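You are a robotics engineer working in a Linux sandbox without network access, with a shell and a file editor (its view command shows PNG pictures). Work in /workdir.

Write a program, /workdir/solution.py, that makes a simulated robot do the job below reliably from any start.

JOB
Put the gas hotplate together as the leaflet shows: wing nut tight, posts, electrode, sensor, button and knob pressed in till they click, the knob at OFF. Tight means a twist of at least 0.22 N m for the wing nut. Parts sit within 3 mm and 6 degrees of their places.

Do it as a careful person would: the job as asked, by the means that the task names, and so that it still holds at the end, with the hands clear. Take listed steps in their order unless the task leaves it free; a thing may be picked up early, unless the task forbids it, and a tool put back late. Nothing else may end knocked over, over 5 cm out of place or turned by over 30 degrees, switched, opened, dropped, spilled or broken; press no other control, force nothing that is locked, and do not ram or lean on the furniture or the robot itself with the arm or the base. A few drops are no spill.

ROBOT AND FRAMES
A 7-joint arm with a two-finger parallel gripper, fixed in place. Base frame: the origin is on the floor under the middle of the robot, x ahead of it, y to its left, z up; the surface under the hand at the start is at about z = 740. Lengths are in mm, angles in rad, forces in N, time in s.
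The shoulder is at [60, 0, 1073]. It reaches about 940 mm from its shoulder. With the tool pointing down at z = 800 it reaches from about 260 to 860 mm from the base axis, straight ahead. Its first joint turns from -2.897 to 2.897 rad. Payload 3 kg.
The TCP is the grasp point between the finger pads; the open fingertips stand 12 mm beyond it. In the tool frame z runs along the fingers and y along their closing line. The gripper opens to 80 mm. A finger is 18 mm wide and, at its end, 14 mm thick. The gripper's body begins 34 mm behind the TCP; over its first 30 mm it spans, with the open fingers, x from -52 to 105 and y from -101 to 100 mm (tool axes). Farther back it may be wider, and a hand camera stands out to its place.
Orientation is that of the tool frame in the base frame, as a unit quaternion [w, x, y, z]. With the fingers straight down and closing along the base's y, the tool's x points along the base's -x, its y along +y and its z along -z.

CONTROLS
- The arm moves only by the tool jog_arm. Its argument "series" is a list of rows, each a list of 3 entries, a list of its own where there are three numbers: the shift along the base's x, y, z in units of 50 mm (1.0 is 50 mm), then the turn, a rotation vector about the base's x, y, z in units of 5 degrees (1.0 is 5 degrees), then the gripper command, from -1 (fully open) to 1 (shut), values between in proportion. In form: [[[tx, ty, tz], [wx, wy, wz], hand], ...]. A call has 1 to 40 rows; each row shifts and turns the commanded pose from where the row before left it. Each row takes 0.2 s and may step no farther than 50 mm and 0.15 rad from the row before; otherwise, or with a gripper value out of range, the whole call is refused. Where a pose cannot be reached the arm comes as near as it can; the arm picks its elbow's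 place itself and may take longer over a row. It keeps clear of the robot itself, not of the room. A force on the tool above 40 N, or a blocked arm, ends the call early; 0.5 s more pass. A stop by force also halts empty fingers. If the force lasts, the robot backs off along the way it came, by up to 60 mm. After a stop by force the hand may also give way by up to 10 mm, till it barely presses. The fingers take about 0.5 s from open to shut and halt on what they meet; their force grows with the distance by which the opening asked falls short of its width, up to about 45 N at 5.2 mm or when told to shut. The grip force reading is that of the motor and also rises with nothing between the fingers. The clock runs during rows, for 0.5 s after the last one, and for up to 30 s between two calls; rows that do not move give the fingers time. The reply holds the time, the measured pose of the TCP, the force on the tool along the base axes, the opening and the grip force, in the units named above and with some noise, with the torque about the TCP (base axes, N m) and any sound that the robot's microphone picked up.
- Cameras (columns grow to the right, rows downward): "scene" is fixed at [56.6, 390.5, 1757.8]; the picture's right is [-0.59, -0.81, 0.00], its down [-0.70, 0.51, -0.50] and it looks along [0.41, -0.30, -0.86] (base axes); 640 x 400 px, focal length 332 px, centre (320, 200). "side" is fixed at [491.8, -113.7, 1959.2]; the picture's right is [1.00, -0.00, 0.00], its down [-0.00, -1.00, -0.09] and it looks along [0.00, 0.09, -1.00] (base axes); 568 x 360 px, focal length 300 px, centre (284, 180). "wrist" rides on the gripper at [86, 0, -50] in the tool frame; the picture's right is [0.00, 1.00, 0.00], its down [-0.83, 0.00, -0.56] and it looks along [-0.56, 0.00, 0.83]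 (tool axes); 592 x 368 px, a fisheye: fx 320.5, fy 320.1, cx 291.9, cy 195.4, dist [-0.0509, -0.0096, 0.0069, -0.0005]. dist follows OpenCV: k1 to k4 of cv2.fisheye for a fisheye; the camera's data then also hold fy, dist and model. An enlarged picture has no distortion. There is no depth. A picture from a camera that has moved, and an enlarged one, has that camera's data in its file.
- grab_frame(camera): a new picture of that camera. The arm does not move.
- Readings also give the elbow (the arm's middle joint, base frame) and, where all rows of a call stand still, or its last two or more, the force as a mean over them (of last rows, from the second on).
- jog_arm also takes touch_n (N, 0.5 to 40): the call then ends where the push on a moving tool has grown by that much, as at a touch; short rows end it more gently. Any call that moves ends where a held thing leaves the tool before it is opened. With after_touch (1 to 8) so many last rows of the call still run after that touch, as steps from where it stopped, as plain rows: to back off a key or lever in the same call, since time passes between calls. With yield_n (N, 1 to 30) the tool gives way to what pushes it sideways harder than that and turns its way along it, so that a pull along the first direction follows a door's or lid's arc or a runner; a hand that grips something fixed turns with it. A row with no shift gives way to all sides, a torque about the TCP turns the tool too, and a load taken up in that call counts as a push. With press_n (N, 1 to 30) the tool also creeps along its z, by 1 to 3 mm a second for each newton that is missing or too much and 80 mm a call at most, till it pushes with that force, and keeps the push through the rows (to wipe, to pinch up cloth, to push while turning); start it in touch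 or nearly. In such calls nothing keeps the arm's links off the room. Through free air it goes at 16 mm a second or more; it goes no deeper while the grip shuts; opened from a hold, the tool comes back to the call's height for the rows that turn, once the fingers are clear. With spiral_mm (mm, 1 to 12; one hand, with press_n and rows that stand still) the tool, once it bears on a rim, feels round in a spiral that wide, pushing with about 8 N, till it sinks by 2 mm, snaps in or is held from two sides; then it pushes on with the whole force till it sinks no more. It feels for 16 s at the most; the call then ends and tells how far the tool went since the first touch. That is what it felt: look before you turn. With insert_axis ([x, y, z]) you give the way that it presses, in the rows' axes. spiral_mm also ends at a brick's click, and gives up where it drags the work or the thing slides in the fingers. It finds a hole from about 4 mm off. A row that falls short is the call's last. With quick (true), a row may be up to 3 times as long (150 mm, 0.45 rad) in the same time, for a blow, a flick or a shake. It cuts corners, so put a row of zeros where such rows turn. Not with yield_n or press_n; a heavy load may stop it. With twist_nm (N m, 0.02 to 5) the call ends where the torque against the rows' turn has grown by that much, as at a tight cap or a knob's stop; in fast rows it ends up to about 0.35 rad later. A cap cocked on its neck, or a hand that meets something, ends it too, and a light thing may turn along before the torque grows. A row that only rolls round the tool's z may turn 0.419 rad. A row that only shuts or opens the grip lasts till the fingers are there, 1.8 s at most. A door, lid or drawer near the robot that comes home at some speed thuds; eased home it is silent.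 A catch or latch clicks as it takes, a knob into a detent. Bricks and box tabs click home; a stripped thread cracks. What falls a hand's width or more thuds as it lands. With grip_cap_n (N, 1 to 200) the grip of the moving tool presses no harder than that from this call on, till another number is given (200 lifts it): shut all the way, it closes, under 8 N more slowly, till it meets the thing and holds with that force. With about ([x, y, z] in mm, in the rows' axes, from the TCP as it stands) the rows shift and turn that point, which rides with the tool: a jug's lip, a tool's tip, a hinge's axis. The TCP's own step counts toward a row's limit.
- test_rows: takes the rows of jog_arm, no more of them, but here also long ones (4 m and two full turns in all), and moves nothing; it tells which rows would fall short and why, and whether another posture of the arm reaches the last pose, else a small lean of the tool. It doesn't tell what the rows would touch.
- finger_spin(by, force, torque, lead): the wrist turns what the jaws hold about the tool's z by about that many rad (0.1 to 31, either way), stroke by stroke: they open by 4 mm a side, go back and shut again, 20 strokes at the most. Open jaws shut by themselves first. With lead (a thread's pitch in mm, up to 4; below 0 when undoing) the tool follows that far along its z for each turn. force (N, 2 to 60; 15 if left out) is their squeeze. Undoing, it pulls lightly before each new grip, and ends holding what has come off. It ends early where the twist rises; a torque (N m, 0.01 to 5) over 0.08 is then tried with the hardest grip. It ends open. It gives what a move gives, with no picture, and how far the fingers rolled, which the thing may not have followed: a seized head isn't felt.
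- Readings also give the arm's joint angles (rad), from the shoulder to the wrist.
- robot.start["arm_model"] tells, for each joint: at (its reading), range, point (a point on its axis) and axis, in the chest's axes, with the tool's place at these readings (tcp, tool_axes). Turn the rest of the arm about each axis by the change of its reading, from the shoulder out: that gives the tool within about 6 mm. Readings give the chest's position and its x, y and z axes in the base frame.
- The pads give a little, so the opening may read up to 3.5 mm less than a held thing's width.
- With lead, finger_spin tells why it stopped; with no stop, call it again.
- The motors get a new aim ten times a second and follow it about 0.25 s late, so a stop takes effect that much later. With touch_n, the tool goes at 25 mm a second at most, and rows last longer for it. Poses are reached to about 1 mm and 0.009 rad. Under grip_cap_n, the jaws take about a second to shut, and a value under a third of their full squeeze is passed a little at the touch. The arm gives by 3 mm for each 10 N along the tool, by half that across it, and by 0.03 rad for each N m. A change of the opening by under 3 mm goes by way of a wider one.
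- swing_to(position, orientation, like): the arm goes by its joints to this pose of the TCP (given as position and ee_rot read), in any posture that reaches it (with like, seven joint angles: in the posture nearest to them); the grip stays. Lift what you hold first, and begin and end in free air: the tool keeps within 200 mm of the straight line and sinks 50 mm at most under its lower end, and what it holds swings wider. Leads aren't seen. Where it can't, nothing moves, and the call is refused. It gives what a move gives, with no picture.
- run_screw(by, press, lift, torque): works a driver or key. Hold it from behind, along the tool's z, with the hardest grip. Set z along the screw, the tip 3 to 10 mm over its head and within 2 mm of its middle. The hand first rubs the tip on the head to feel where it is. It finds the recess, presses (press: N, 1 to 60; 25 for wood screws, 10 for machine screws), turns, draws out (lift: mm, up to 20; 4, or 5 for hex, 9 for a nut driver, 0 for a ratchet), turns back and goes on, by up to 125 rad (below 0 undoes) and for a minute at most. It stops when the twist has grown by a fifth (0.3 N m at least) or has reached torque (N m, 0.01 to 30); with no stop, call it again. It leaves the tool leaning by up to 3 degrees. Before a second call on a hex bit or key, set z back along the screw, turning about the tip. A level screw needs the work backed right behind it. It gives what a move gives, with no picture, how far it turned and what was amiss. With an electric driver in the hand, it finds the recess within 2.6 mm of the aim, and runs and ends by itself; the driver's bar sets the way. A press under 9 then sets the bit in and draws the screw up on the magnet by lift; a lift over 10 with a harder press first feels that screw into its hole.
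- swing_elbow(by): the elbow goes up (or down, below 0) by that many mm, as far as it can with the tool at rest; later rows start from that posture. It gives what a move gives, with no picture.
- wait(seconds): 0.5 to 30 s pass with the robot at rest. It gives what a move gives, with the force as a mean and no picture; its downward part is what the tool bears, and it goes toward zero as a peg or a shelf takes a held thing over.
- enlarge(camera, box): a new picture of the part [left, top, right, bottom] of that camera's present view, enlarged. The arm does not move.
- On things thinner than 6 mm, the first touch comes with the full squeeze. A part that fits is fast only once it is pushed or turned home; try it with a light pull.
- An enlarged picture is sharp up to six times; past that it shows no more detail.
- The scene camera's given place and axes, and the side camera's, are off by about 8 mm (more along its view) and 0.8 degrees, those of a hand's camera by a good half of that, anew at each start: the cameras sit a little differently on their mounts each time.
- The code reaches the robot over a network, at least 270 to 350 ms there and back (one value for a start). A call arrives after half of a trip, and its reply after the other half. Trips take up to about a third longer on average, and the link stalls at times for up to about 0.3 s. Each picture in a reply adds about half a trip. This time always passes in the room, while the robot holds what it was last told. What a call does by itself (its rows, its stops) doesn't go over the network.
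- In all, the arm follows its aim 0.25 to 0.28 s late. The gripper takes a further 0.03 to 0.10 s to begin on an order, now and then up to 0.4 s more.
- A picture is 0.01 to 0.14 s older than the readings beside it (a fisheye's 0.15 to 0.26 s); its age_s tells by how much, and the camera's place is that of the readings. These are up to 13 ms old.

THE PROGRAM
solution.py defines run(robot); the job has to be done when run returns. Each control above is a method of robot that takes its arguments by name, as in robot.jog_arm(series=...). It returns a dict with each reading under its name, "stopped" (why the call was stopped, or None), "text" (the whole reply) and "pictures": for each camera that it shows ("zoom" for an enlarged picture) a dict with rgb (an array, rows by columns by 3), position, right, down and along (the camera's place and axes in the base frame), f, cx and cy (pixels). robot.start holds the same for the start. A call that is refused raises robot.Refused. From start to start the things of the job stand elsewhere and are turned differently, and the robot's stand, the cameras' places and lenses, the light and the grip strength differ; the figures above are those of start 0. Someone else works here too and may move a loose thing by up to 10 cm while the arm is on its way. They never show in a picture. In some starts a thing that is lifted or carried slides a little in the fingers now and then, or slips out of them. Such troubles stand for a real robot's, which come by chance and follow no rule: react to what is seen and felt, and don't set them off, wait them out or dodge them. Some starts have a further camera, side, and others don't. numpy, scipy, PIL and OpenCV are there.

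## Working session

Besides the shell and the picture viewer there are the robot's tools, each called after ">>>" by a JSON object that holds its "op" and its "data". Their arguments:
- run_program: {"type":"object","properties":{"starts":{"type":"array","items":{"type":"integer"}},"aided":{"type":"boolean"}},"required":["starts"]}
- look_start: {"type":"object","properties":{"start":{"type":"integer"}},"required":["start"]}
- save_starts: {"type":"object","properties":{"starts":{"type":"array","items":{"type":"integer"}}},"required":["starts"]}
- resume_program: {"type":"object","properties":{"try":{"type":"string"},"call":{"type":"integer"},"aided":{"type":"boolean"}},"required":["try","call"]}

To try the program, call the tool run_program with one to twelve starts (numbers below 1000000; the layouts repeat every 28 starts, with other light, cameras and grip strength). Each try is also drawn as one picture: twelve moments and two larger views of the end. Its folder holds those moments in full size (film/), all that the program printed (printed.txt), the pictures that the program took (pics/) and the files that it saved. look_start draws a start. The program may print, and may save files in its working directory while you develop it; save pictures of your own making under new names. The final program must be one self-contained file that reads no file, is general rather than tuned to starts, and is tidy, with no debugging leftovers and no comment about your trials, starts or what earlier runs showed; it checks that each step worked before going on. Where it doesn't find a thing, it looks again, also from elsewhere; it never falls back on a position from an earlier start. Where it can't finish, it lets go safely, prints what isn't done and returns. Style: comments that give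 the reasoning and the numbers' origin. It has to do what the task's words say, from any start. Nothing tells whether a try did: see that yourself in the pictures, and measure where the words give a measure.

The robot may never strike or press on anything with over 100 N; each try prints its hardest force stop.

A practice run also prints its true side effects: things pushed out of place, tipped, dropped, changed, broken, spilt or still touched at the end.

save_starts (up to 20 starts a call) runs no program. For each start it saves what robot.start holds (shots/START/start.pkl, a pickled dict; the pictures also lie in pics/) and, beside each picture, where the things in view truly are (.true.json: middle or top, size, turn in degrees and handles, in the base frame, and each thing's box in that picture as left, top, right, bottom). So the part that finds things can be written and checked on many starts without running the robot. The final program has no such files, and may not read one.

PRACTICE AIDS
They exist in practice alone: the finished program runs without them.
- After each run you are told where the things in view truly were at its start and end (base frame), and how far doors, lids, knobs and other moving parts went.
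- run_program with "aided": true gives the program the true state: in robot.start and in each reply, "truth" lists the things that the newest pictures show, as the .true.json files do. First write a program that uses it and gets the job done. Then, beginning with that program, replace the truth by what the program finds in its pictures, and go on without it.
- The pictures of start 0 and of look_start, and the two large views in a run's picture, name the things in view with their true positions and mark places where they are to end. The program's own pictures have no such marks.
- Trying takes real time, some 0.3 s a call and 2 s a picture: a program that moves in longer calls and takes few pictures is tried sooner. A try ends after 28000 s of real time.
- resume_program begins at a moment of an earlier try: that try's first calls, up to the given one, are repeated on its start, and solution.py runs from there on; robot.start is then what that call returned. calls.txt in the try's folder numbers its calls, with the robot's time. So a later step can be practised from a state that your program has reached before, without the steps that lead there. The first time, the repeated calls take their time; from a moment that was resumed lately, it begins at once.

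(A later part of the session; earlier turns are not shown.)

```bash
cd /workdir; wc -l dev/src/*; cat dev/build.sh; cat dev/src/10_geometry.py dev/src/20_planner.py
```

```text
   97 dev/src/10_geometry.py
  160 dev/src/20_planner.py
  131 dev/src/30_hand.py
  272 dev/src/40_vision.py
   56 dev/src/50_drum.py
  205 dev/src/60_parts.py
  272 dev/src/70_scene.py
  222 dev/src/80_moves.py
  285 dev/src/85_steps.py
   30 dev/src/90_run.py
 1730 total
#!/bin/bash
cd /workdir; cat dev/src/*.py $@ > solution.py; python3 -m pyflakes solution.py 2>/dev/null; python3 -c "import ast;ast.parse(open('solution.py').read())"
from collections import namedtuple
from functools import partial

import cv2
import numpy as np
from scipy import ndimage
from scipy.spatial.transform import Rotation

X, Y, Z = np.eye(3)
TABLE = 740.0  # height of the work surface, as the task gives it


class Trouble(Exception):
    """A step did not work; its caller looks again and retries, or gives up."""


# ---------------------------------------------------------------- geometry
# Poses are 4 x 4 matrices in mm; angles are in degrees unless said otherwise.

def move(x=0.0, y=0.0, z=0.0):
    pose = np.eye(4)
    pose[:3, 3] = x, y, z
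    return pose


def turn(axis, degrees):
    pose = np.eye(4)
    pose[:3, :3] = cv2.Rodrigues(np.radians(degrees) * np.asarray(axis, float))[0]
    return pose


def twist(six):
    """The pose of a shift (mm) and a rotation vector (degrees)."""
    return move(*six[:3]) @ turn(six[3:6], 1.0)


def upright(x, y, z, yaw=0.0):
    return move(x, y, z) @ turn(Z, yaw)


def pointing_down(yaw=0.0, pitch=0.0, roll=0.0):
    """Tool orientation; at yaw 0 the camera is on the -x side, and pitch raises it."""
    return turn(Z, yaw) @ turn(Y, pitch) @ turn(X, roll) @ np.diag([-1.0, 1.0, -1.0, 1.0])


def carry(pose, points):
    """Points through one pose, or through each of a stack of poses."""
    points = np.asarray(points, float)
    if pose.ndim == 2:
        return points @ pose[:3, :3].T + pose[:3, 3]
    return points @ pose[:, :3, :3].transpose(0, 2, 1) + pose[:, None, :3, 3]


def inverse(pose):
    return np.linalg.inv(pose)


def length(vectors):
    return np.linalg.norm(vectors, axis=-1)


def unit(vectors):
    return vectors / (length(vectors)[..., None] + 1e-9)


def polar(radius, bearing):
    return radius * np.cos(np.radians(bearing)), radius * np.sin(np.radians(bearing))


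def yaw_of(pose):
    return np.degrees(np.arctan2(pose[1, 0], pose[0, 0]))


def tilt_of(pose):
    return np.degrees(np.arccos(np.clip(pose[2, 2], -1, 1)))


def wrapped(degrees, period=360):
    return (degrees + period / 2) % period - period / 2


def difference(goal, pose):
    """Shift (mm) and rotation vector (degrees), in base axes, from pose to goal."""
    spin = Rotation.from_matrix(goal[:3, :3] @ pose[:3, :3].T).as_rotvec()
    return goal[:3, 3] - pose[:3, 3], np.degrees(spin)


def shell(low, high, spacing):
    """Points on the faces of a box."""
    axes = [np.linspace(a, b, int(np.ceil((b - a) / spacing)) + 1) for a, b in zip(low, high)]
    faces = []
    for k in range(3):
        ends = [axis[[0, -1]] if j == k else axis for j, axis in enumerate(axes)]
        faces.append(np.stack(np.meshgrid(*ends), -1).reshape(-1, 3))
    return np.unique(np.concatenate(faces), axis=0)


# ---------------------------------------------------------------- kinematics and clearance

class Kinematics:
    """Forward and inverse kinematics of the arm model, for many postures at once."""

    def __init__(self, start):
        model = start["arm_model"]
        chest = move(*start["chest position"])
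        chest[:3, :3] = np.array(start["chest axes"]).T
        self.zero = np.array(model["at"])
        self.low, self.high = np.array(model["range"]).T
        self.points = carry(chest, model["point"])
        self.axes = unit(np.array(model["axis"]) @ chest[:3, :3].T)
        tool = move(*model["tcp"])
        tool[:3, :3] = Rotation.from_matrix(np.array(model["tool_axes"]).T).as_matrix()
        self.tool = chest @ tool

    def forward(self, q):
        """Tool poses, and the point and the axis of each joint."""
        pose = np.tile(np.eye(4), (len(q), 1, 1))
        points, axes = [], []
        for point, axis, angle in zip(self.points, self.axes, (q - self.zero).T):
            points.append(pose[:, :3, :3] @ point + pose[:, :3, 3])
            axes.append(pose[:, :3, :3] @ axis)
            cross = np.cross(np.eye(3), axis)
            joint = np.tile(np.eye(4), (len(q), 1, 1))
            joint[:, :3, :3] += (np.sin(angle)[:, None, None] * cross
                                 + (1 - np.cos(angle))[:, None, None] * (cross @ cross))
            joint[:, :3, 3] = point - joint[:, :3, :3] @ point
            pose = pose @ joint
        return pose @ self.tool, np.stack(points, 1), np.stack(axes, 1)

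    def jacobian(self, q):
        """Tool poses and Jacobians, with 300 mm weighed like one radian."""
        pose, points, axes = self.forward(q)
        linear = np.cross(axes, pose[:, None, :3, 3] - points) / 300
        return pose, np.concatenate([linear, axes], 2).transpose(0, 2, 1)

    def solve(self, goals, q, rounds=40, relax=0.25):
        """Damped least squares from q; the spare freedom backs away from the joints' ends."""
        q = np.array(q, float)
        for k in range(rounds + 1):
            pose, jac = self.jacobian(q)
            spin = Rotation.from_matrix(goals[:, :3, :3] @ pose[:, :3, :3].transpose(0, 2, 1))
            error = np.hstack([(goals[:, :3, 3] - pose[:, :3, 3]) / 300, spin.as_rotvec()])
            if k == rounds:
                return q, length(error) < 0.004
            wish = 2 * (np.maximum(self.low + 0.6 - q, 0) - np.maximum(q - self.high + 0.6, 0))
            wish[:, 2] -= 0.4 * q[:, 2]  # keeps the elbow up
            wish *= relax if k < rounds - 6 else 0
            rest = error[..., None] - jac @ wish[..., None]
            square = jac @ jac.transpose(0, 2, 1) + 2e-3 * np.eye(6)
            step = wish + (jac.transpose(0, 2, 1) @ np.linalg.solve(square, rest))[..., 0]
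            step *= np.minimum(1, 0.5 / (np.abs(step).max(1, keepdims=True) + 1e-9))
            q = np.clip(q + step, self.low, self.high)

    def strain(self, q):
        """Cost of a posture: near a joint's end, near a singular one, or with the elbow low."""
        room = np.minimum(q - self.low, self.high - q).min(1)
        agility = np.linalg.svd(self.jacobian(q)[1], compute_uv=False)[:, -1]
        cost = 12 * np.maximum(0.45 - room, 0) + 20 * np.maximum(0.25 - agility, 0) + 0.5 * q[:, 2] ** 2
        return np.where((room > 0.08) & (agility > 0.07), cost, np.inf)

    def postures(self, goals):
        """The best of a few elbow-up postures for each pose, and its cost (inf: out of reach)."""
        offset = goals[:, :3, 3] - 200 * goals[:, :3, 2] - self.points[0]
        bearing = np.arctan2(offset[:, 1], offset[:, 0])
        yaw = np.arctan2(goals[:, 1, 0] * -1 - goals[:, 0, 1], goals[:, 1, 1] - goals[:, 0, 0])
        middle = (self.low[6] + self.high[6]) / 2
        seeds = []
        for swivel, extra in ((0, 0), (0.7, 0.7), (-0.7, -0.7)):
            q = np.tile([0, 0.2, swivel, 1.9, 0, 1.0, 0], (len(goals), 1))
            q[:, 0] = bearing - 0.8 * swivel
            q[:, 6] = middle + wrapped(bearing - yaw + extra - middle, 2 * np.pi)
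            seeds.append(np.clip(q, self.low, self.high))
        q, solved = self.solve(np.tile(goals, (3, 1, 1)), np.concatenate(seeds))
        cost = np.where(solved, self.strain(q), np.inf).reshape(3, -1)
        best, each = cost.argmin(0), np.arange(len(goals))
        return q.reshape(3, -1, 7)[best, each], cost[best, each]

    def spare_reach(self, goals):
        """How much farther the arm could stretch at each pose, whatever the joints' ends."""
        shoulder, elbow, wrist = self.points[[1, 3, 5]]
        offset, seen = carry(inverse(self.tool), wrist), carry(inverse(goals), shoulder[None])[:, 0]
        needed = np.hypot(length(seen[:, :2]) - length(offset[:2]), seen[:, 2] - offset[2])
        return length(elbow - shoulder) + length(wrist - elbow) - needed

    def links(self, q):
        """Tool poses, and points on the undersides of balls that cover the forearm and the wrist."""
        pose, points, axes = self.forward(q)
        elbow, wrist = points[:, 3], points[:, 5]
        balls = [elbow + t * (wrist - elbow) for t in (0, 0.35, 0.7, 1)]
        balls += [wrist + side * axes[:, 5] for side in (-70, 70)]
        balls += [pose[:, :3, 3] - back * pose[:, :3, 2] for back in (130, 200, 250)]
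        bowl = [(*polar(55 * np.cos(dip), bearing), -55 * np.sin(dip))
                for dip, step in ((0, 30), (0.55, 36), (1.1, 72), (1.57, 360)) for bearing in range(0, 360, step)]
        return pose, (np.stack(balls, 1)[:, :, None] + bowl).reshape(len(q), -1, 3)


# The gripper's body, its flange, the bracket behind and the camera in the tool frame: the task's
# figures, refined by touching the table's edge with each side.
PALM = np.concatenate([shell((-17, -96, -42), (17, 96, -34), 8), shell((-21, -101, -70), (21, 101, -42), 10),
                       shell((-24, -101, -100), (24, 101, -70), 15), shell((-30, -50, -110), (30, 50, -70), 15),
                       shell((-52, -16, -105), (-21, 16, -43), 10),
                       shell((21, -16, -60), (100, 16, -47), 8), shell((30, -14, -100), (109, 14, -62), 12)])
# A finger is 18 x 14 mm at the tip and 21 x 26 mm at the root.
FINGER = shell((-9, 0, -34), (9, 14, 12), 4.7)
FINGER[:, :2] *= 1 + (12 - FINGER[:, 2:]) / (320, 54)
TIP = FINGER[FINGER[:, 2] == 12]


def finger_points(opening, finger=FINGER):
    """Both fingers at this opening, or at each of several."""
    points = finger + np.multiply.outer(opening, Y)[..., None, :] / 2
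    return np.concatenate([points, points * [1, -1, 1]], -2)


class HeightMap:
    """The highest thing over each 2 mm cell; hands come and go vertically, so that suffices."""
    CELL, CORNER, SIZE = 2.0, np.array([-300.0, -1200.0]), (800, 1200)

    def __init__(self):
        self.heights = np.full(self.SIZE, TABLE, np.float32)
        self.grown = {}

    def cells(self, points):
        index = np.rint((points[..., :2] - self.CORNER) / self.CELL).astype(np.int32)
        return np.clip(index[..., 0], 0, self.SIZE[0] - 1), np.clip(index[..., 1], 0, self.SIZE[1] - 1)

    def add(self, points):
        np.maximum.at(self.heights, self.cells(points), points[:, 2])

    def places(self):
        return np.dstack([np.indices(self.SIZE).transpose(1, 2, 0) * self.CELL + self.CORNER, self.heights])

    def under(self, points):
        return self.heights[self.cells(points)]

    def headroom(self, points, aside):
        """For each set of points: its least height above all that is within that distance to the side."""
        if aside not in self.grown:
            size = 2 * int(round(aside / self.CELL)) + 1
            self.grown[aside] = cv2.dilate(self.heights, cv2.getStructuringElement(cv2.MORPH_ELLIPSE, (size, size)))
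        return (points[..., 2] - self.grown[aside][self.cells(points)]).min(-1)

    def clears(self, points, aside, above):
        return self.headroom(points, aside) >= above

    def crowding(self, poses, opening):
        """Cost of the hand's nearness to things at each pose (inf: too near)."""
        fingers = carry(poses, finger_points(opening))
        cost = np.where(self.clears(fingers, 2, 0.8), 2.0 * ~self.clears(fingers, 4, 0.8), np.inf)
        free = np.isfinite(cost)
        if free.any():
            palm = carry(poses[free], PALM)
            extra = 3.0 * ~self.clears(palm, 10, 7) + 1.0 * ~self.clears(palm, 20, 7)
            cost[free] += np.where(self.clears(palm, 6, 3), extra, np.inf)
        return cost
```

```bash
cd /workdir; cat dev/src/30_hand.py dev/src/40_vision.py
```

```text
# ---------------------------------------------------------------- motion

class Hand:
    """The robot's controls, with the pose that it was last told to take."""

    def __init__(self, robot):
        self.robot = robot
        self.kin = Kinematics(robot.start)
        self.opening = 80.0  # as commanded
        self.load = None  # points of the held thing in the tool frame
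        self.held_width = 0.0
        self.snapped = False
        self.note(robot.start)
        self.aim = self.pose

    def note(self, reply):
        w, x, y, z = reply["ee_rot"]
        self.pose = move(*reply["position"])
        self.pose[:3, :3] = Rotation.from_quat([x, y, z, w]).as_matrix()
        self.q = np.array(reply["joint angles"])
        self.width = reply["width"]
        self.force = np.array(reply.get("mean force", reply["wrist_force"]))
        self.snapped |= any(line.startswith("heard") and "snap" in line for line in reply["text"].split("\n"))
        if self.load is not None and self.width < self.held_width - 4:
            self.load = None
            self.aim = self.pose
            raise Trouble("the part slipped out of the fingers")
        return reply

    def rows(self, goals, step, settle):
        """Rows along straight lines through the goals: step mm and step / 6 degrees each at most."""
        rows, start, grip = [], self.aim, 1 - self.opening / 40
        for goal in goals:
            shift, spin = difference(goal, start)
            count = int(np.ceil(max(length(shift) / step, length(spin) / min(8, max(step / 6, 2)), 1e-6)))
            rows += [[(shift / count / 50).tolist(), (spin / count / 5).tolist(), grip]] * count
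            start = goal
        return rows + [[[0, 0, 0], [0, 0, 0], grip]] * settle

    def go(self, *goals, step=40, settle=0, **options):
        """Moves in straight lines; True if it got there without a stop."""
        rows = self.rows(goals, step, settle)
        for first in range(0, len(rows), 40):
            reply = self.note(self.robot.jog_arm(series=rows[first:first + 40], **options))
            short = "out of reach" in reply["text"] and length(difference(goals[-1], self.pose)[0]) > 3
            if reply["stopped"] or (short and first + 40 >= len(rows)):
                self.aim = self.pose
                return False
        self.aim = self.pose if "press_n" in options else goals[-1]
        return True

    def rise(self, height, **options):
        return self.go(move(z=height) @ self.aim, **options)

    def set_opening(self, opening, **options):
        self.opening = float(np.clip(opening, 0, 80))
        self.go(self.aim, settle=1, **options)

    def release(self, opening):
        self.load = None
        self.set_opening(opening)

    def path_is_free(self, world, start, end):
        """Is the straight line in joint space well clear, for the hand, its load and the arm?"""
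        count = int(np.abs(end - start).max() / 0.04) + 3
        poses, balls = self.kin.links(np.linspace(start, end, count))
        parts = [PALM[::3], finger_points(max(self.width, self.opening))[::5]]
        points = np.concatenate(parts + ([] if self.load is None else [self.load]))
        return world.clears(carry(poses, points), 20, 20).all() and world.clears(balls, 20, 20).all()

    def swing(self, goal, q):
        """One joint move; halved where swing_to's bounds (200 mm aside, 50 mm down) might bend it."""
        places = self.kin.forward(np.linspace(self.q, q, 9))[0][:, :3, 3]
        aside = length(places - np.linspace(places[0], places[-1], 9)).max()
        if aside < 150 and places[:, 2].min() > min(places[0, 2], places[-1, 2]) - 35:
            x, y, z, w = Rotation.from_matrix(goal[:3, :3]).as_quat().tolist()
            try:
                reply = self.note(self.robot.swing_to(position=goal[:3, 3].tolist(),
                                                      orientation=[w, x, y, z], like=q.tolist()))
                self.aim = self.pose if reply["stopped"] else goal
                if reply["stopped"]:
                    raise Trouble("the arm was stopped on its way")
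                return
            except self.robot.Refused:
                if np.abs(q - self.q).max() < 0.5:  # so short that a straight move is much the same
                    return self.reach(goal)
        half = (self.q + q) / 2
        self.swing(self.kin.forward(half[None])[0][0], half)
        self.swing(goal, q)

    def reach(self, *goals, **options):
        if not self.go(*goals, **options):
            raise Trouble("the hand did not get there")

    def travel(self, world, goal, q):
        """Goes up, across by the joints and down to goal, no higher than the things ask for."""
        ups = np.array([0, 30, 60, 100, 150, 210, 280])
        lifted = []
        for pose, posture in ((self.pose, self.q), (goal, q)):
            chain = [posture]
            for up in ups[1:]:
                higher, solved = self.kin.solve((move(z=up) @ pose)[None], chain[-1][None], 10, 0)
                if not solved[0]:
                    break
                chain.append(higher[0])
            lifted.append([(up, posture) for up, posture in zip(ups, chain)
                           if self.path_is_free(world, posture, posture)])
        routes = sorted(((a, b) for a in lifted[0] for b in lifted[1]), key=lambda r: r[0][0] + r[1][0])
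        for (up, start), (over, end) in routes:
            if self.path_is_free(world, start, end):
                if up and not self.rise(up, step=25):
                    raise Trouble("the hand could not rise")
                self.swing(move(z=over) @ goal, end)
                if over and not self.go(goal, step=25):
                    raise Trouble("the hand could not come down")
                return
        raise Trouble("there is no free way")

    def rate(self, world, poses, opening):
        """Postures and costs for working at these poses and coming down on them from above."""
        cost = world.crowding(poses, np.minimum(opening, 80))
        q = np.zeros((len(poses), 7))
        free = np.isfinite(cost)
        if free.any():
            q[free], strain = self.kin.postures(poses[free])
            above, solved = self.kin.solve(move(z=70) @ poses[free], q[free], 10, 0)
            clear = world.clears(self.kin.links(q[free])[1], 10, 10)
            cost[free] += np.where(solved & clear, np.maximum(strain, self.kin.strain(above)), np.inf)
        return q, cost


# ---------------------------------------------------------------- pictures and outline fitting

class View:
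    """One wrist picture, with the camera's pose corrected for how it sits on its mount."""

    def __init__(self, picture, mount, hand):
        # Beyond about twice the camera's own scale, an enlargement only makes edges softer.
        scale = min(1, np.ceil(640 / picture["f"] * 16) / 16)
        self.lens = {key: value * scale if key in ("f", "cx", "cy") else value for key, value in picture.items()}
        self.rgb = cv2.resize(np.asarray(picture["rgb"]), None, fx=scale, fy=scale, interpolation=cv2.INTER_AREA)
        # The square root evens out contrast between dark and bright parts.
        self.tone = cv2.GaussianBlur(16 * np.sqrt(self.rgb.astype(np.float32) + 8), (0, 0), 0.7)
        logs = np.log(cv2.GaussianBlur(self.rgb.astype(np.float32), (0, 0), 0.9) + 4)
        # Coolness, brightness and redness; ratios of colours are the same in light and in shadow.
        self.hues = logs @ np.float32([[-1, 0, 1], [0, 1, 0], [1, -1, 0]]).T
        u, _, vt = np.linalg.svd(np.array([picture["right"], picture["down"], picture["along"]]).T)
        self.nominal = move(*picture["position"])
        self.nominal[:3, :3] = u @ vt
        self.pose = self.nominal @ mount
        self.tool = hand.pose
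        self.open = np.zeros(self.rgb.shape[:2], np.uint8)
        self.open[3:-3, 3:-3] = 1
        for finger in np.split(finger_points(hand.width - 2) * [1.15, 1.03, 1], 2):
            self.hide(carry(hand.pose, finger))

    def hide(self, points):
        """Marks what these points enclose in the picture as not to be trusted."""
        hull = cv2.convexHull(np.rint(np.clip(self.project(points), -3000, 3000)).astype(np.int32))
        cv2.fillConvexPoly(self.open, hull, 0)

    def project(self, points):
        x, y, z = np.moveaxis((points - self.pose[:3, 3]) @ self.pose[:3, :3], -1, 0)
        lens = self.lens
        if "dist" in lens:
            radius = np.hypot(x, y) + 1e-9
            angle = np.minimum(np.arctan2(radius, z), 1.5)
            scale = angle * np.polyval([*lens["dist"][::-1], 1], angle ** 2) / radius
        else:
            scale = 1 / np.maximum(z, 1e-3)
        return np.stack([lens["cx"] - 0.5 + lens["f"] * scale * x,
                         lens["cy"] - 0.5 + lens.get("fy", lens["f"]) * scale * y], -1)

    def sample(self, image, pixels):
        flat = np.clip(pixels, -9, 2000).astype(np.float32).reshape(-1, pixels.shape[-2], 2)
        found = cv2.remap(image, flat, None, cv2.INTER_LINEAR, borderMode=cv2.BORDER_REPLICATE)
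        return found.reshape(pixels.shape[:-1] + image.shape[2:])

    def colours(self, points):
        """Coolness, brightness and redness at these points, and which of them are in view."""
        pixels = self.project(points)
        return self.sample(self.hues, pixels), self.sample(self.open, pixels) > 0

    def edges(self, points, tangents, reach, tint):
        """Edges across an outline: its pixels and normals, and each edge's offset and weight.

        With a tint (weights for the hues), only edges with more of that on their left count.
        """
        pixels = self.project(points)
        along = unit(self.project(points + 0.3 * tangents) - pixels)
        normals = along[:, ::-1] * [-1, 1]
        steps = np.arange(-reach - 1, reach + 1.01, 0.5)
        across = pixels[:, None] + steps[:, None] * normals[:, None]
        image = self.tone if tint is None else self.hues
        profile = sum(self.sample(image, across + k * along[:, None]) for k in (-1.2, 0, 1.2)) / 3
        fall = profile[:, :-2] - profile[:, 2:]
        slope = length(fall) if tint is None else np.maximum(300 * fall @ tint, 0)
        before, here, after = slope[:, :-2], slope[:, 1:-1], slope[:, 2:]
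        peak = (here > before) & (here >= after)
        offsets = steps[2:-2] + peak * 0.25 * (before - after) / np.minimum(before - 2 * here + after, -1e-6)
        # Slopes under 12 levels a pixel are mostly grain of the wood or of the picture.
        weights = peak * here ** 2 / (here ** 2 + 12 ** 2) * np.sqrt(here / 30)
        seen = self.sample(self.open, pixels) > 0
        return pixels[seen], normals[seen], offsets[seen], weights[seen], seen


# Tints: what sets a thing off from the wooden table.
STEEL, DARK, GREY, WARM, BRASS, RED, BRIGHT = np.float32(
    [(1, 0.3, 0), (1, -0.3, 0), (1, 0, 0), (-1, 0, 0), (-0.7, 0.1, -0.6), (0, 0, 0.7), (0, 0.7, 0)])


def circle(x, y, z, radius, count=24, first=0.0, last=360.0):
    """An outline: rows of a point and its tangent."""
    angles = np.radians(first + (np.arange(count) + 0.5) / count * (last - first))
    cos, sin, zero = np.cos(angles), np.sin(angles), 0 * angles
    return np.stack([x + radius * cos, y + radius * sin, z + zero, -sin, cos, zero], 1)


def segment(start, end, count=8):
    start, end = np.asarray(start, float), np.asarray(end, float)
    share = (np.arange(count)[:, None] + 0.5) / count
    return np.hstack([start + share * (end - start), np.tile(unit(end - start), (count, 1))])


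def polygon(corners, count=8):
    return np.vstack([segment(a, b, count) for a, b in zip(corners, np.roll(corners, -1, 0))])


def rectangle(x0, x1, y0, y1, z, count=8):
    return polygon([(x0, y0, z), (x1, y0, z), (x1, y1, z), (x0, y1, z)], count)


def silhouette(eye, radius, low, high, foot=True):
    """An upright cylinder as seen from the eye, anticlockwise: its two flanks and its ends."""
    bearing, distance = np.degrees(np.arctan2(eye[1], eye[0])), np.hypot(eye[0], eye[1])
    half = np.degrees(np.arccos(min(radius / distance, 1)))
    near, far = (bearing - half, bearing + half), (bearing + half, bearing + 360 - half)
    parts = [circle(0, 0, high, radius, 12, *(far if eye[2] > high else near[::-1]))]
    if distance > 1.5 * radius and distance > 0.1 * eye[2]:
        left, right = (polar(radius, side) for side in near)
        parts += [segment((*right, low), (*right, high)), segment((*left, high), (*left, low))]
        if foot:
            parts.append(circle(0, 0, low, radius, 8, *(near if eye[2] > low else far[::-1])))
    return np.vstack(parts)


def placed(pose, outline):
    return np.hstack([carry(pose, outline[:, :3]), outline[:, 3:] @ pose[:3, :3].T])


def reverse(outline):
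    return outline * [1, 1, 1, -1, -1, -1]


def box_edges(eye, low, high, rounding, creases=False, spacing=6.0):
    """The silhouette of a box with rounded edges; with creases, also the edges between lit faces."""
    centre, core = np.add(low, high) / 2, np.subtract(high, low) / 2 - rounding
    axes, lines = np.eye(3), []
    for k in range(3):
        i, j = (k + 1) % 3, (k + 2) % 3
        for a, b in ((1, 1), (1, -1), (-1, 1), (-1, -1)):
            first, second = a * axes[i], b * axes[j]
            middle = centre + first * core[i] + second * core[j]
            u, v = (eye - middle) @ first, (eye - middle) @ second
            if u * v < 0 or (creases and u > 0):
                middle = middle + rounding * unit(abs(v) * first + abs(u) * second if u * v < 0 else first + second)
                count = int(np.clip(2 * core[k] / spacing, 4, 30))
                lines.append(segment(middle - core[k] * axes[k], middle + core[k] * axes[k], count))
    return np.vstack(lines)


def behind_box(eye, points, low, high):
    """Which points does a box hide from the eye?"""
    with np.errstate(divide="ignore", invalid="ignore"):
        hits = (np.array([low, high])[:, None] - points) / (eye - points)
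    return np.maximum(hits.min(0).max(1), 0) < np.minimum(hits.max(0).min(1), 1)


FLAT = (30, 30, 0.01, 0.01, 0.01, 20)  # how far a thing lying on a known level may differ from the guess
FINE = (6, 4, 2.5, 1.5, 1, 0.7)


def fit(views, outline, pose, slack=FLAT, sigmas=FINE, tint=None, mount=None):
    """Moves a pose until its outline lies on edges in all views.

    outline(eye) gives the edges that can be seen from there, in the thing's own frame.
    Each point is drawn to the edges within about sigma pixels, with sigma shrinking.
    Returns the pose and the share of the outline that found an edge; with a mount
    given, that is adjusted as well and returned third.
    """
    spread = np.r_[slack, (8, 8, 8, 1, 1, 1)][:6 if mount is None else 12]
    total, support = np.zeros(len(spread)), 0.0
    for sigma in sigmas:
        rows = []
        for view in views:
            points, tangents = np.hsplit(placed(pose, outline(carry(inverse(pose), view.pose[:3, 3]))), 2)
            pixels, normals, offsets, weights, seen = view.edges(points, tangents, np.ceil(2.5 * sigma + 1), tint)
            points = points[seen]
            pull = np.stack([((view.project(points + 0.1 * axis) - pixels) * normals).sum(1) * 10
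                             for axis in (X, Y, Z)], 1)
            frames = [(pose, 1)] + ([] if mount is None else [(view.pose, -1)])
            jac = [sign * part @ frame[:3, :3] for frame, sign in frames
                   for part in (pull, np.radians(np.cross(points - frame[:3, 3], pull)))]
            rows.append((np.hstack(jac), offsets, weights))
        jac, offsets, weights = (np.concatenate(part) for part in zip(*rows))
        if len(jac) < 8:
            support = 0.0
            break
        change = np.zeros(len(spread))
        for _ in range(6):
            near = weights * np.exp(-0.5 * ((offsets - (jac @ change)[:, None]) / sigma) ** 2)
            mass = near.sum(1)
            target, trust = (near * offsets).sum(1) / (mass + 1e-9), mass / (mass + 0.15)
            normal = (jac.T * trust) @ jac / sigma ** 2 + np.diag(spread ** -2.0)
            change = np.linalg.solve(normal, (jac.T * trust) @ target / sigma ** 2 - total / spread ** 2)
        total, support, pose = total + change, trust.mean(), pose @ twist(change)
        if mount is not None:
            mount = mount @ twist(change[6:])
            for view in views:
                view.pose = view.nominal @ mount
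    return (pose, support) if mount is None else (pose, support, mount)


def spot(view, shape, tint, yaws, centre, reach, cell=2.0, least=0.33):
    """Poses near centre where a level outline lies on edges of its tint, the best first.

    The picture is redrawn as if seen from straight above, at the outline's height, and the
    outline is laid on it everywhere, at each of the yaws.
    """
    steps = np.arange(-reach, reach + cell, cell)
    x, y = np.meshgrid(centre[0] + steps, centre[1] + steps)
    hues, seen = view.colours(np.stack([x, y, np.full(x.shape, TABLE + shape[0, 2])], -1))
    shade = cv2.GaussianBlur(hues @ tint, (0, 0), 0.9)
    slopes = np.array([cv2.Sobel(shade, -1, 1, 0), cv2.Sobel(shade, -1, 0, 1)]) / 8
    slopes *= ndimage.binary_erosion(seen, iterations=2) / np.hypot(np.hypot(*slopes), 0.03)
    scores = []
    for yaw in yaws:
        rows = placed(turn(Z, yaw), shape)
        index = np.rint(rows[:, :2] / cell).astype(int)
        half = np.abs(index).max(0)
        score = 0
        for slope, inward in zip(slopes, (-rows[:, 4], rows[:, 3])):
            kernel = np.zeros(2 * half[::-1] + 1, np.float32)
            np.add.at(kernel, tuple((index + half).T[::-1]), inward / len(rows))
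            score = score + cv2.filter2D(slope, -1, kernel, borderType=cv2.BORDER_CONSTANT)
        scores.append(score)
    best, which = np.max(scores, 0), np.argmax(scores, 0)
    peaks = np.nonzero((best >= ndimage.maximum_filter(best, int(24 / cell))) & (best > least))
    found = [(best[k], upright(x[k], y[k], TABLE, yaws[which[k]])) for k in zip(*peaks)]
    return sorted(found, key=lambda f: -f[0])


# The wrist camera in the tool frame, from the task's figures.
CAMERA = move(86, 0, -50) @ turn(Y, -34.15) @ turn(Z, 90)


class Eye:
    """Takes wrist pictures from chosen sides."""

    def __init__(self, hand):
        self.hand = hand
        self.mount = np.eye(4)

    def picture(self, target=None, radius=None):
        """The whole picture, or an enlarged one that holds a ball of that radius round the target."""
        robot = self.hand.robot
        if target is None:
            return View(robot.grab_frame(camera="wrist")["pictures"]["wrist"], self.mount, self.hand)
        lens = robot.start["pictures"]["wrist"]
        x, y, z = carry(inverse(self.hand.pose @ CAMERA @ self.mount), target)
        scale = lens["f"] * np.arctan2(np.hypot(x, y), z) / (np.hypot(x, y) + 1e-9)
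        height, width = lens["rgb"].shape[:2]
        half = int(np.clip(lens["f"] * np.arctan2(radius, length(np.array([x, y, z]))), 50, height // 2 - 1))
        u = int(np.clip(lens["cx"] + scale * x, half, width - half))
        v = int(np.clip(lens["cy"] + scale * y, half, height - half))
        reply = robot.enlarge(camera="wrist", box=[u - half, v - half, u + half, v + half])
        return View(reply["pictures"]["zoom"], self.mount, self.hand)

    def aim(self, world, target, distance, sides, yaws=range(0, 360, 20), blind=False):
        """Points the camera at the target from the first of these sides that is easy and has a free view.

        A side is a bearing and a tilt off the vertical. Returns the one taken.
        """
        best = None
        for rank, (bearing, tilt) in enumerate(sides):
            frame = move(*target) @ turn((*polar(1, bearing + 90), 0), tilt)
            if not (blind or world.clears(carry(frame, np.outer(np.arange(30, distance, 4), Z)), 4, 0)):
                continue
            back = move(*(-CAMERA[:3, 3] - distance * CAMERA[:3, 2]))
            poses = np.array([frame @ pointing_down(yaw, 34.15) @ back for yaw in yaws])
            q, cost = self.hand.kin.postures(poses)
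            cost += 0.5 * length(q - self.hand.q) + rank
            for k in np.argsort(cost):
                if cost[k] < (best[0] if best else np.inf) and self.hand.path_is_free(world, q[k], q[k]):
                    best = cost[k], poses[k], q[k], (bearing, tilt)
            if best and best[0] < rank + 2.5:
                break
        if not best:
            raise Trouble("the camera cannot be brought there")
        self.hand.travel(world, best[1], best[2])
        return best[3]
```

```bash
cd /workdir; cat dev/src/50_drum.py dev/src/60_parts.py
```

```text
# ---------------------------------------------------------------- the drum
# Sizes of all parts were measured in close-ups. The drum's frame stands on the table under
# its stud, with x pointing away from the control box; heights count from the table.

WHITE_SOCKET, COPPER_SOCKET = polar(72, 180), polar(72, -60)
POST_SOCKETS = [polar(118, bearing) for bearing in (0, -120, 120)]
ARM_BEARINGS = (30, -30, 90, -90, 150, -150)
SPARK_STEM, VALVE_SHAFT = (-172.5, -34.0), (-172.5, 25.0)
RIM = circle(0, 0, 77, 133.5, 72)
PANEL = rectangle(-211.5, -142.2, -61.5, 61.5, 59.2, 12)


def drum_outline(eye):
    """Rim, control panel and the mouths of those sockets that the wall does not hide."""
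    parts = [circle(*WHITE_SOCKET, 40.4, 9, 16), circle(*WHITE_SOCKET, 39.9, 3.5, 10),
             circle(*COPPER_SOCKET, 40.4, 9, 16), circle(*COPPER_SOCKET, 39.9, 2.5, 10)]
    for socket in POST_SOCKETS:
        parts += [circle(*socket, 34, 11, 16), circle(*socket, 33.5, 4.1, 10)]
    inside = np.vstack(parts + [PANEL])
    at_rim = inside[:, :3] + (eye - inside[:, :3]) * (77 - inside[:, 2:3]) / (eye[2] - inside[:, 2:3])
    visible = (length(at_rim[:, :2]) < 133) == (length(inside[:, :2]) < 133)
    return np.vstack([inside[visible], RIM[::2]])


def spot_drum(view):
    """The drum in a wide picture: a rim-sized ring with a white panel beside it; or None."""
    panel = shell((-203, -53, 59), (-150, 53, 59), 12)
    found = []
    for _, guess in spot(view, circle(0, 0, 77, 133.5, 200), GREY, [0], (600, 0), 800, 2.5, 0.15)[:6]:
        poses = np.array([guess @ turn(Z, yaw) for yaw in range(0, 360, 2)])
        hues, seen = view.colours(carry(poses, panel))
        whiteness = ndimage.gaussian_filter1d((hues @ [1, 1, 0] * seen).mean(1), 1.5, mode="wrap")
        found.append(fit([view], drum_outline, poses[whiteness.argmax()], sigmas=(3, 2, 1.5, 1, 0.7)))
    pose, support = max(found, key=lambda f: f[1], default=(None, 0))
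    return pose if support > 0.4 else None


def column(radius, low, high, inner=0.0):
    """Points on an upright cylinder, or on a tube."""
    points = shell((-radius, -radius, low), (radius, radius, high), 1.4)
    points[:, :2] *= np.minimum(1, radius / (length(points[:, :2]) + 1e-9))[:, None]
    return points[length(points[:, :2]) >= inner]


# Wall, floor, stud, control box, gas nipple, saddles, sockets and stems.
DRUM_SOLID = np.vstack(
    [column(136, 78, 78, 132), column(133, 23, 23), column(5, 88, 88),
     shell((-212, -62, 60), (-130, 62, 60), 1.4), shell((-172, -86, 45), (-158, -60, 45), 1.4)]
    + [carry(turn(Z, bearing), shell((94, -13, 66), (108, 13, 66), 1.4)) for bearing in ARM_BEARINGS]
    + [column(10, 42, 42) + (*socket, 0) for socket in (WHITE_SOCKET, COPPER_SOCKET)]
    + [column(11, 36, 36) + (*socket, 0) for socket in POST_SOCKETS]
    + [column(5, 73, 73) + (*stem, 0) for stem in (SPARK_STEM, VALVE_SHAFT)])
DRUM_HULLS = (np.vstack([circle(0, 0, z, 137, 40)[:, :3] for z in (10, 79)]),
              shell((-214, -64, 15), (-130, 64, 61), 200), shell((-174, -90, 28), (-156, -60, 47), 200))


# ---------------------------------------------------------------- the parts
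# A part's frame lies on the table under its middle, as the part stands at the start.

class Kind:
    """What a part that stands upright looks like, and the room that it takes."""

    def __init__(self, name, solid, shape, tint, marks, outline=None, details=None, guess_turns=(0,)):
        self.name = name
        self.solid = solid  # points on its surface
        self.shape = shape  # a level outline to search for
        self.tint = tint
        self.marks = marks  # tint, points with more of it, points with less, least contrast, turns to try
        self.outline = outline or (lambda eye: shape)
        self.details = details  # an outline and its tint, which fix the turn exactly
        self.guess_turns = guess_turns
        self.radius = length(solid[:, :2]).max()
        self.middle = np.array([0, 0, shape[0, 2]])

    def guesses(self, view, centre, reach, heading):
        cell = 2.0 if self.radius < 60 else 4.0
        return spot(view, self.shape, self.tint, heading + np.array(self.guess_turns), centre, reach, cell)

    def refine(self, views, guess):
        """The pose near a guess, and a score that is over 0.3 or so if this part is there."""
        pose, support = fit(views, self.outline, guess, tint=self.tint)
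        tint, more, less, least, turns = self.marks
        poses = np.array([pose @ turn(Z, yaw) for yaw in turns])
        contrasts = mean_shade(views, carry(poses, more), tint) - mean_shade(views, carry(poses, less), tint)
        contrasts = np.nan_to_num(contrasts)
        pose = poses[contrasts.argmax()]
        if self.details:
            pose, _ = fit(views, lambda eye: self.details[0], pose, (0.3, 0.3, 0.01, 0.01, 0.01, 5),
                          (1.5, 1, 0.7), self.details[1])
        return pose, support * np.clip(contrasts.max() / least, 0, 1) ** 2


def mean_shade(views, points, tint):
    """The mean tint of each set of points over all views that show them (nan: none does)."""
    shown = [view.colours(points) for view in views]
    count = sum(seen.sum(-1) for _, seen in shown)
    return sum((hues @ tint * seen).sum(-1) for hues, seen in shown) / np.where(count > 0, count, np.nan)


def ring(radius, z, count=12):
    return circle(0, 0, z, radius, count)[:, :3]


def around(outline, count):
    return np.vstack([placed(turn(Z, 360 / count * k), outline) for k in range(count)])


def block_silhouette(half_length, half_width, height):
    """A block on the table: the foot of each side that faces the eye, the top of the others."""
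    def outline(eye):
        top, foot = (rectangle(-half_length, half_length, -half_width, half_width, z, 14) for z in (height, 0))
        facing = np.cross(top[:, 3:], eye - top[:, :3])[:, 2] < 0
        return np.where(facing[:, None], foot, top)
    return outline


def knob_outline(eye):
    """The skirt's edge and the top's, each where it stands out beyond the other."""
    discs = (17.9, 2), (15.1, 21)
    parts = []
    for (radius, z), (other_radius, other_z) in zip(discs, discs[::-1]):
        rim = circle(0, 0, z, radius, 30)
        there = rim[:, :3] + (eye - rim[:, :3]) * (other_z - z) / (eye[2] - z)
        parts.append(rim[length(there[:, :2]) > other_radius + 0.5])
    return np.vstack(parts)


HUB_HOLES = around(circle(21, 0, 27.5, 5, 8), 6)
HUB = Kind("hub", column(29.5, 0, 28), circle(0, 0, 27.5, 29, 40), GREY,
           (-BRIGHT, around(circle(21, 0, 27.5, 2, 4), 6)[:, :3], ring(21, 27.5, 6), 0.25, range(0, 60, 3)),
           details=(np.vstack([HUB_HOLES, polygon([(*polar(11.5, 30 + 60 * k), 27.5) for k in range(6)], 4)]), None))
COVER = Kind("cover", column(29, 0, 11), circle(0, 0, 10.3, 28.6, 40), GREY,
             (DARK, ring(18, 11), ring(42, 0), 0.25, [0]), details=(circle(0, 0, 10.6, 5.3, 12), None))
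NUT_OUTLINE = around(np.vstack([circle(0, 0, 8, 9, 8, 30, 150), segment((11, -2, 15), (18, -2, 15), 4),
                                segment((18, 2, 15), (11, 2, 15), 4)]), 2)
NUT = Kind("wing nut", np.vstack([column(9, 0, 10), shell((-20, -2, 5), (20, 2, 19), 1.4)]),
           circle(0, 0, 8, 9.5, 24), BRASS,
           (BRASS, around(segment((12, 0, 15), (18, 0, 15), 4), 2)[:, :3], ring(17, 5), 0.2, range(0, 180, 3)),
           details=(np.vstack([NUT_OUTLINE, circle(0, 0, 10, 4.2, 12)]), None))
BUTTON = Kind("button", column(9, 0, 16), circle(0, 0, 10, 10, 24), RED,
              (RED, ring(4, 16), ring(22, 0), 0.35, [0]), lambda eye: silhouette(eye, 9, 0, 15.5))
KNOB = Kind("knob", np.vstack([column(18, 0, 5), column(15, 0, 22)]), circle(0, 0, 18, 16, 30), DARK,
            (BRIGHT, segment((4, 0, 22), (12, 0, 22), 5)[:, :3], ring(8, 22), 0.4, range(0, 360, 2)),
            knob_outline, (rectangle(1.5, 13.5, -1.2, 1.2, 22.2, 6), BRIGHT))
# Pegs stand 12 or 14 mm deep in their rack, whose top is 22 mm above the table.
POST = Kind("post", column(8, 10, 86), circle(0, 0, 85, 6, 20), GREY,
            (GREY, ring(2.5, 86, 6), ring(20, 22), 0.2, [0]), lambda eye: silhouette(eye, 7.6, 60, 83, False),
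            (circle(0, 0, 86, 5, 16), None))
ELECTRODE = Kind("electrode", np.vstack([column(6.3, 8, 54), column(1.5, 54, 63)]),
                 circle(0, 0, 45, 6.5, 20), STEEL, (STEEL, ring(3.5, 48, 6), ring(20, 22), 0.4, [0]),
                 lambda eye: silhouette(eye, 6.3, 22, 51))
SENSOR = Kind("sensor", np.vstack([column(5.7, 8, 50), column(2, 50, 64)]),
              circle(0, 0, 40, 6, 20), RED, (RED, ring(4, 40, 6), ring(20, 22), 0.15, [0]),
              lambda eye: silhouette(eye, 5.7, 22, 45))
PEGS = (POST, ELECTRODE, SENSOR)
RACK_PLACES = ((SENSOR, -90), (ELECTRODE, -45), (POST, 0), (POST, 45), (POST, 90))
RACK = Kind("rack", shell((-116, -25, 21), (116, 25, 22), 1.4), rectangle(-116, 116, -26, 26, 17, 30), WARM,
            (GREY, np.array([(-45, 0, 45), (0, 0, 85), (45, 0, 85), (90, 0, 85)]),
             np.array([(-90, 0, 38), (-110, 0, 22), (-70, 0, 22)]), 0.35, (0, 180)),
            block_silhouette(115, 25, 22), guess_turns=range(0, 180, 4))
RAILS = [((-133, y - 5, 21), (133, y + 5, 22)) for y in (-40.4, 18)]
TRAY = Kind("tray", np.vstack([shell(*box, 1.4) for box in RAILS + [((-137, -60, 7), (137, 60, 8))]]),
            rectangle(-137, 137, -60, 60, 7, 30), WARM,
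            (BRIGHT, np.vstack([shell((-120, y, 22), (120, y, 22), 10) for y in (-40.4, 18)]),
             np.vstack([shell((-120, y, 8), (120, y, 8), 10) for y in (-50, -30, 8, 28)]), 0.08, (0, 180)),
            block_silhouette(136.5, 59.5, 8), guess_turns=range(0, 180, 4))
PLATE_TOP, PLATE_SEAT = 14.0, 94.0  # its thickness, and how far it is raised when on the posts
HANDLES = around(rectangle(151.5, 207.5, -12.4, 12.4, 20, 6), 2)
PLATE = Kind("plate", np.vstack([column(140.5, 13, PLATE_TOP)] + [
                 shell((x - 34, -12, 23), (x + 34, 12, 24), 1.4) for x in (-174, 174)]),
             circle(0, 0, 10, 140.2, 120), DARK,
             (WARM, around(segment((160, 0, 24), (200, 0, 24)), 2)[:, :3], ring(180, 0, 24), 0.15, range(180)),
             details=(HANDLES, WARM))
# The leaflet leans back from its foot: an A3 sheet, 0.56 mm back for each mm up.
SHEET = np.array([(0, 214, 0), (0, -214, 0), (146, -214, 260), (146, 214, 260)], float)
LEAFLET = Kind("leaflet", shell((0, -216, 0), (298, 216, 0), 1.4) @ [[0.49, 0, 0.87], [0, 1, 0], [0, 0, 1]],
               np.vstack([segment((30, 214, 2), (0, 214, 2), 20), segment((0, 214, 2), (0, -214, 2), 80),
                          segment((0, -214, 2), (30, -214, 2), 20)]), GREY,
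               (BRIGHT, shell((5, -200, 9), (5, 200, 9), 20), shell((-20, -200, 0), (-20, 200, 0), 20), 0.3, [0]),
               lambda eye: polygon(SHEET * [0.6, 1, 0.6], 24)[np.r_[:48, 72:96]], guess_turns=range(-40, 41, 2))


class Arm:
    """A burner arm. Its frame is at the bar's middle: x runs away from the spigot, z to the ports."""
    name = "burner arm"
    HALF = np.array([49.0, 7.0, 6.0])
    SPIGOT = move(-42.5, 0, -6) @ turn(X, 180)
    spigot = carry(SPIGOT, column(4, 0, 11))
    solid = np.vstack([shell(-HALF, HALF, 1.4), spigot])
    radius, middle = 50.0, np.zeros(3)
    PORTS = np.vstack([circle(x, y, 5.7, 0.95, 4) for x in np.linspace(-26, 42, 12) for y in (-2.25, 2.25)])

    @staticmethod
    def uppermost(pose):
        """The roll about x (0, 90, 180 or 270) that takes z to the face that looks up."""
        return round(np.degrees(np.arctan2(-pose[2, 1], pose[2, 2])) / 90) % 4 * 90

    @staticmethod
    def half_height(roll):
        return 7.0 if roll % 180 else 6.0

    def levelled(self, pose):
        """The pose rolled till its uppermost face is level across, as level fingers will hold it."""
        top = pose @ turn(X, self.uppermost(pose))
        return pose @ turn(X, -np.degrees(np.arctan2(top[2, 1], top[2, 2])))

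    def fit_face(self, views, pose, slack, sigmas=(8, 6, 4, 2.5, 1.5, 1, 0.7)):
        """The sides mirror the table, so only the top stands out; its sheen ends 2.3 mm down the edges."""
        roll = self.uppermost(pose)
        high = self.half_height(roll)
        face = placed(turn(X, roll), rectangle(-48.5, 48.5, high - 12.9, 12.9 - high, high - 2.3, 12))
        return fit(views, lambda eye: face, pose, slack, sigmas, STEEL)

    def fit_ports(self, views, pose):
        return fit(views, lambda eye: self.PORTS, pose, (2, 2, 3, 5, 3, 2), (3, 2, 1.5, 1, 0.7, 0.7), -BRIGHT)

    def guesses(self, view, centre, reach, heading):
        """An arm's top may be 12 to 34 mm above the table: the guesses slide along the line of sight."""
        shape = rectangle(-48, 48, -6, 6, 18, 40)[np.r_[:40, 40:80:2, 80:120, 120:160:2]]
        found = []
        for score, pose in spot(view, shape, STEEL, heading + np.arange(0, 180, 5), centre, reach):
            top = carry(pose, (0, 0, 18))
            sight = (view.pose[:3, 3] - top) / (view.pose[2, 3] - top[2])
            found += [(score, upright(*(top + sight * (z - 18) - 4 * Z), yaw_of(pose))) for z in (12, 29)]
        return found

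    def refine(self, views, guess):
        """Fits the top face, then tells by the ports or the spigot which way round the arm lies."""
        pose, support = self.fit_face(views, guess, (9, 9, 9, 0.01, 12, 12))
        roll = self.uppermost(pose)
        top = self.levelled(pose) @ turn(X, roll) @ move(z=self.half_height(roll))
        inside, outside = (carry(top, [(x, side * y, -2) for x in range(-40, 41, 10) for side in (-1, 1)])
                           for y in (3, 14))
        contrast = mean_shade(views, inside, STEEL) - mean_shade(views, outside, STEEL)
        support *= np.clip(np.nan_to_num(contrast) / 0.07, 0, 1) * max(view.colours(inside)[1].mean() for view in views)
        ends = [top, top @ turn(Z, 180)]
        pose, ports = max((self.fit_ports(views, end @ move(z=-6)) for end in ends), key=lambda f: f[1])
        if ports > 0.45:
            return self.levelled(pose), support
        ways = [end @ move(z=-self.half_height(roll)) @ turn(X, -roll) for end in ends for roll in (90, 180, 270)]
        ways += [way @ move(-9) for way in ways[1::3]]  # a spigot on top may have passed for the bar's end
        pose = max(ways, key=lambda way: self.brass(views, way))
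        pose = self.fit_face(views, pose, (3, 1, 1, 0.01, 1, 1), (3, 2, 1, 0.7))[0]
        # A rail of the tray has much the same outline, but neither ports nor brass.
        return pose, support * np.clip(0.4 + self.brass(views, pose) / 0.15, 0.4, 1)

    def brass(self, views, pose):
        """How clearly brass shows where the spigot should."""
        spots = carry(self.SPIGOT, np.vstack([ring(1.5, z, 3) for z in (3, 6, 9)]))
        signs = []
        for view in views:
            shown = spots[~behind_box(carry(inverse(pose), view.pose[:3, 3]), spots, -self.HALF, self.HALF)]
            if len(shown):
                here, beside = (mean_shade([view], carry(pose, shown + shift), BRASS) for shift in (0, 14 * X))
                signs.append(np.nan_to_num(here - beside))
        return np.mean(signs or [0])


ARM = Arm()
```

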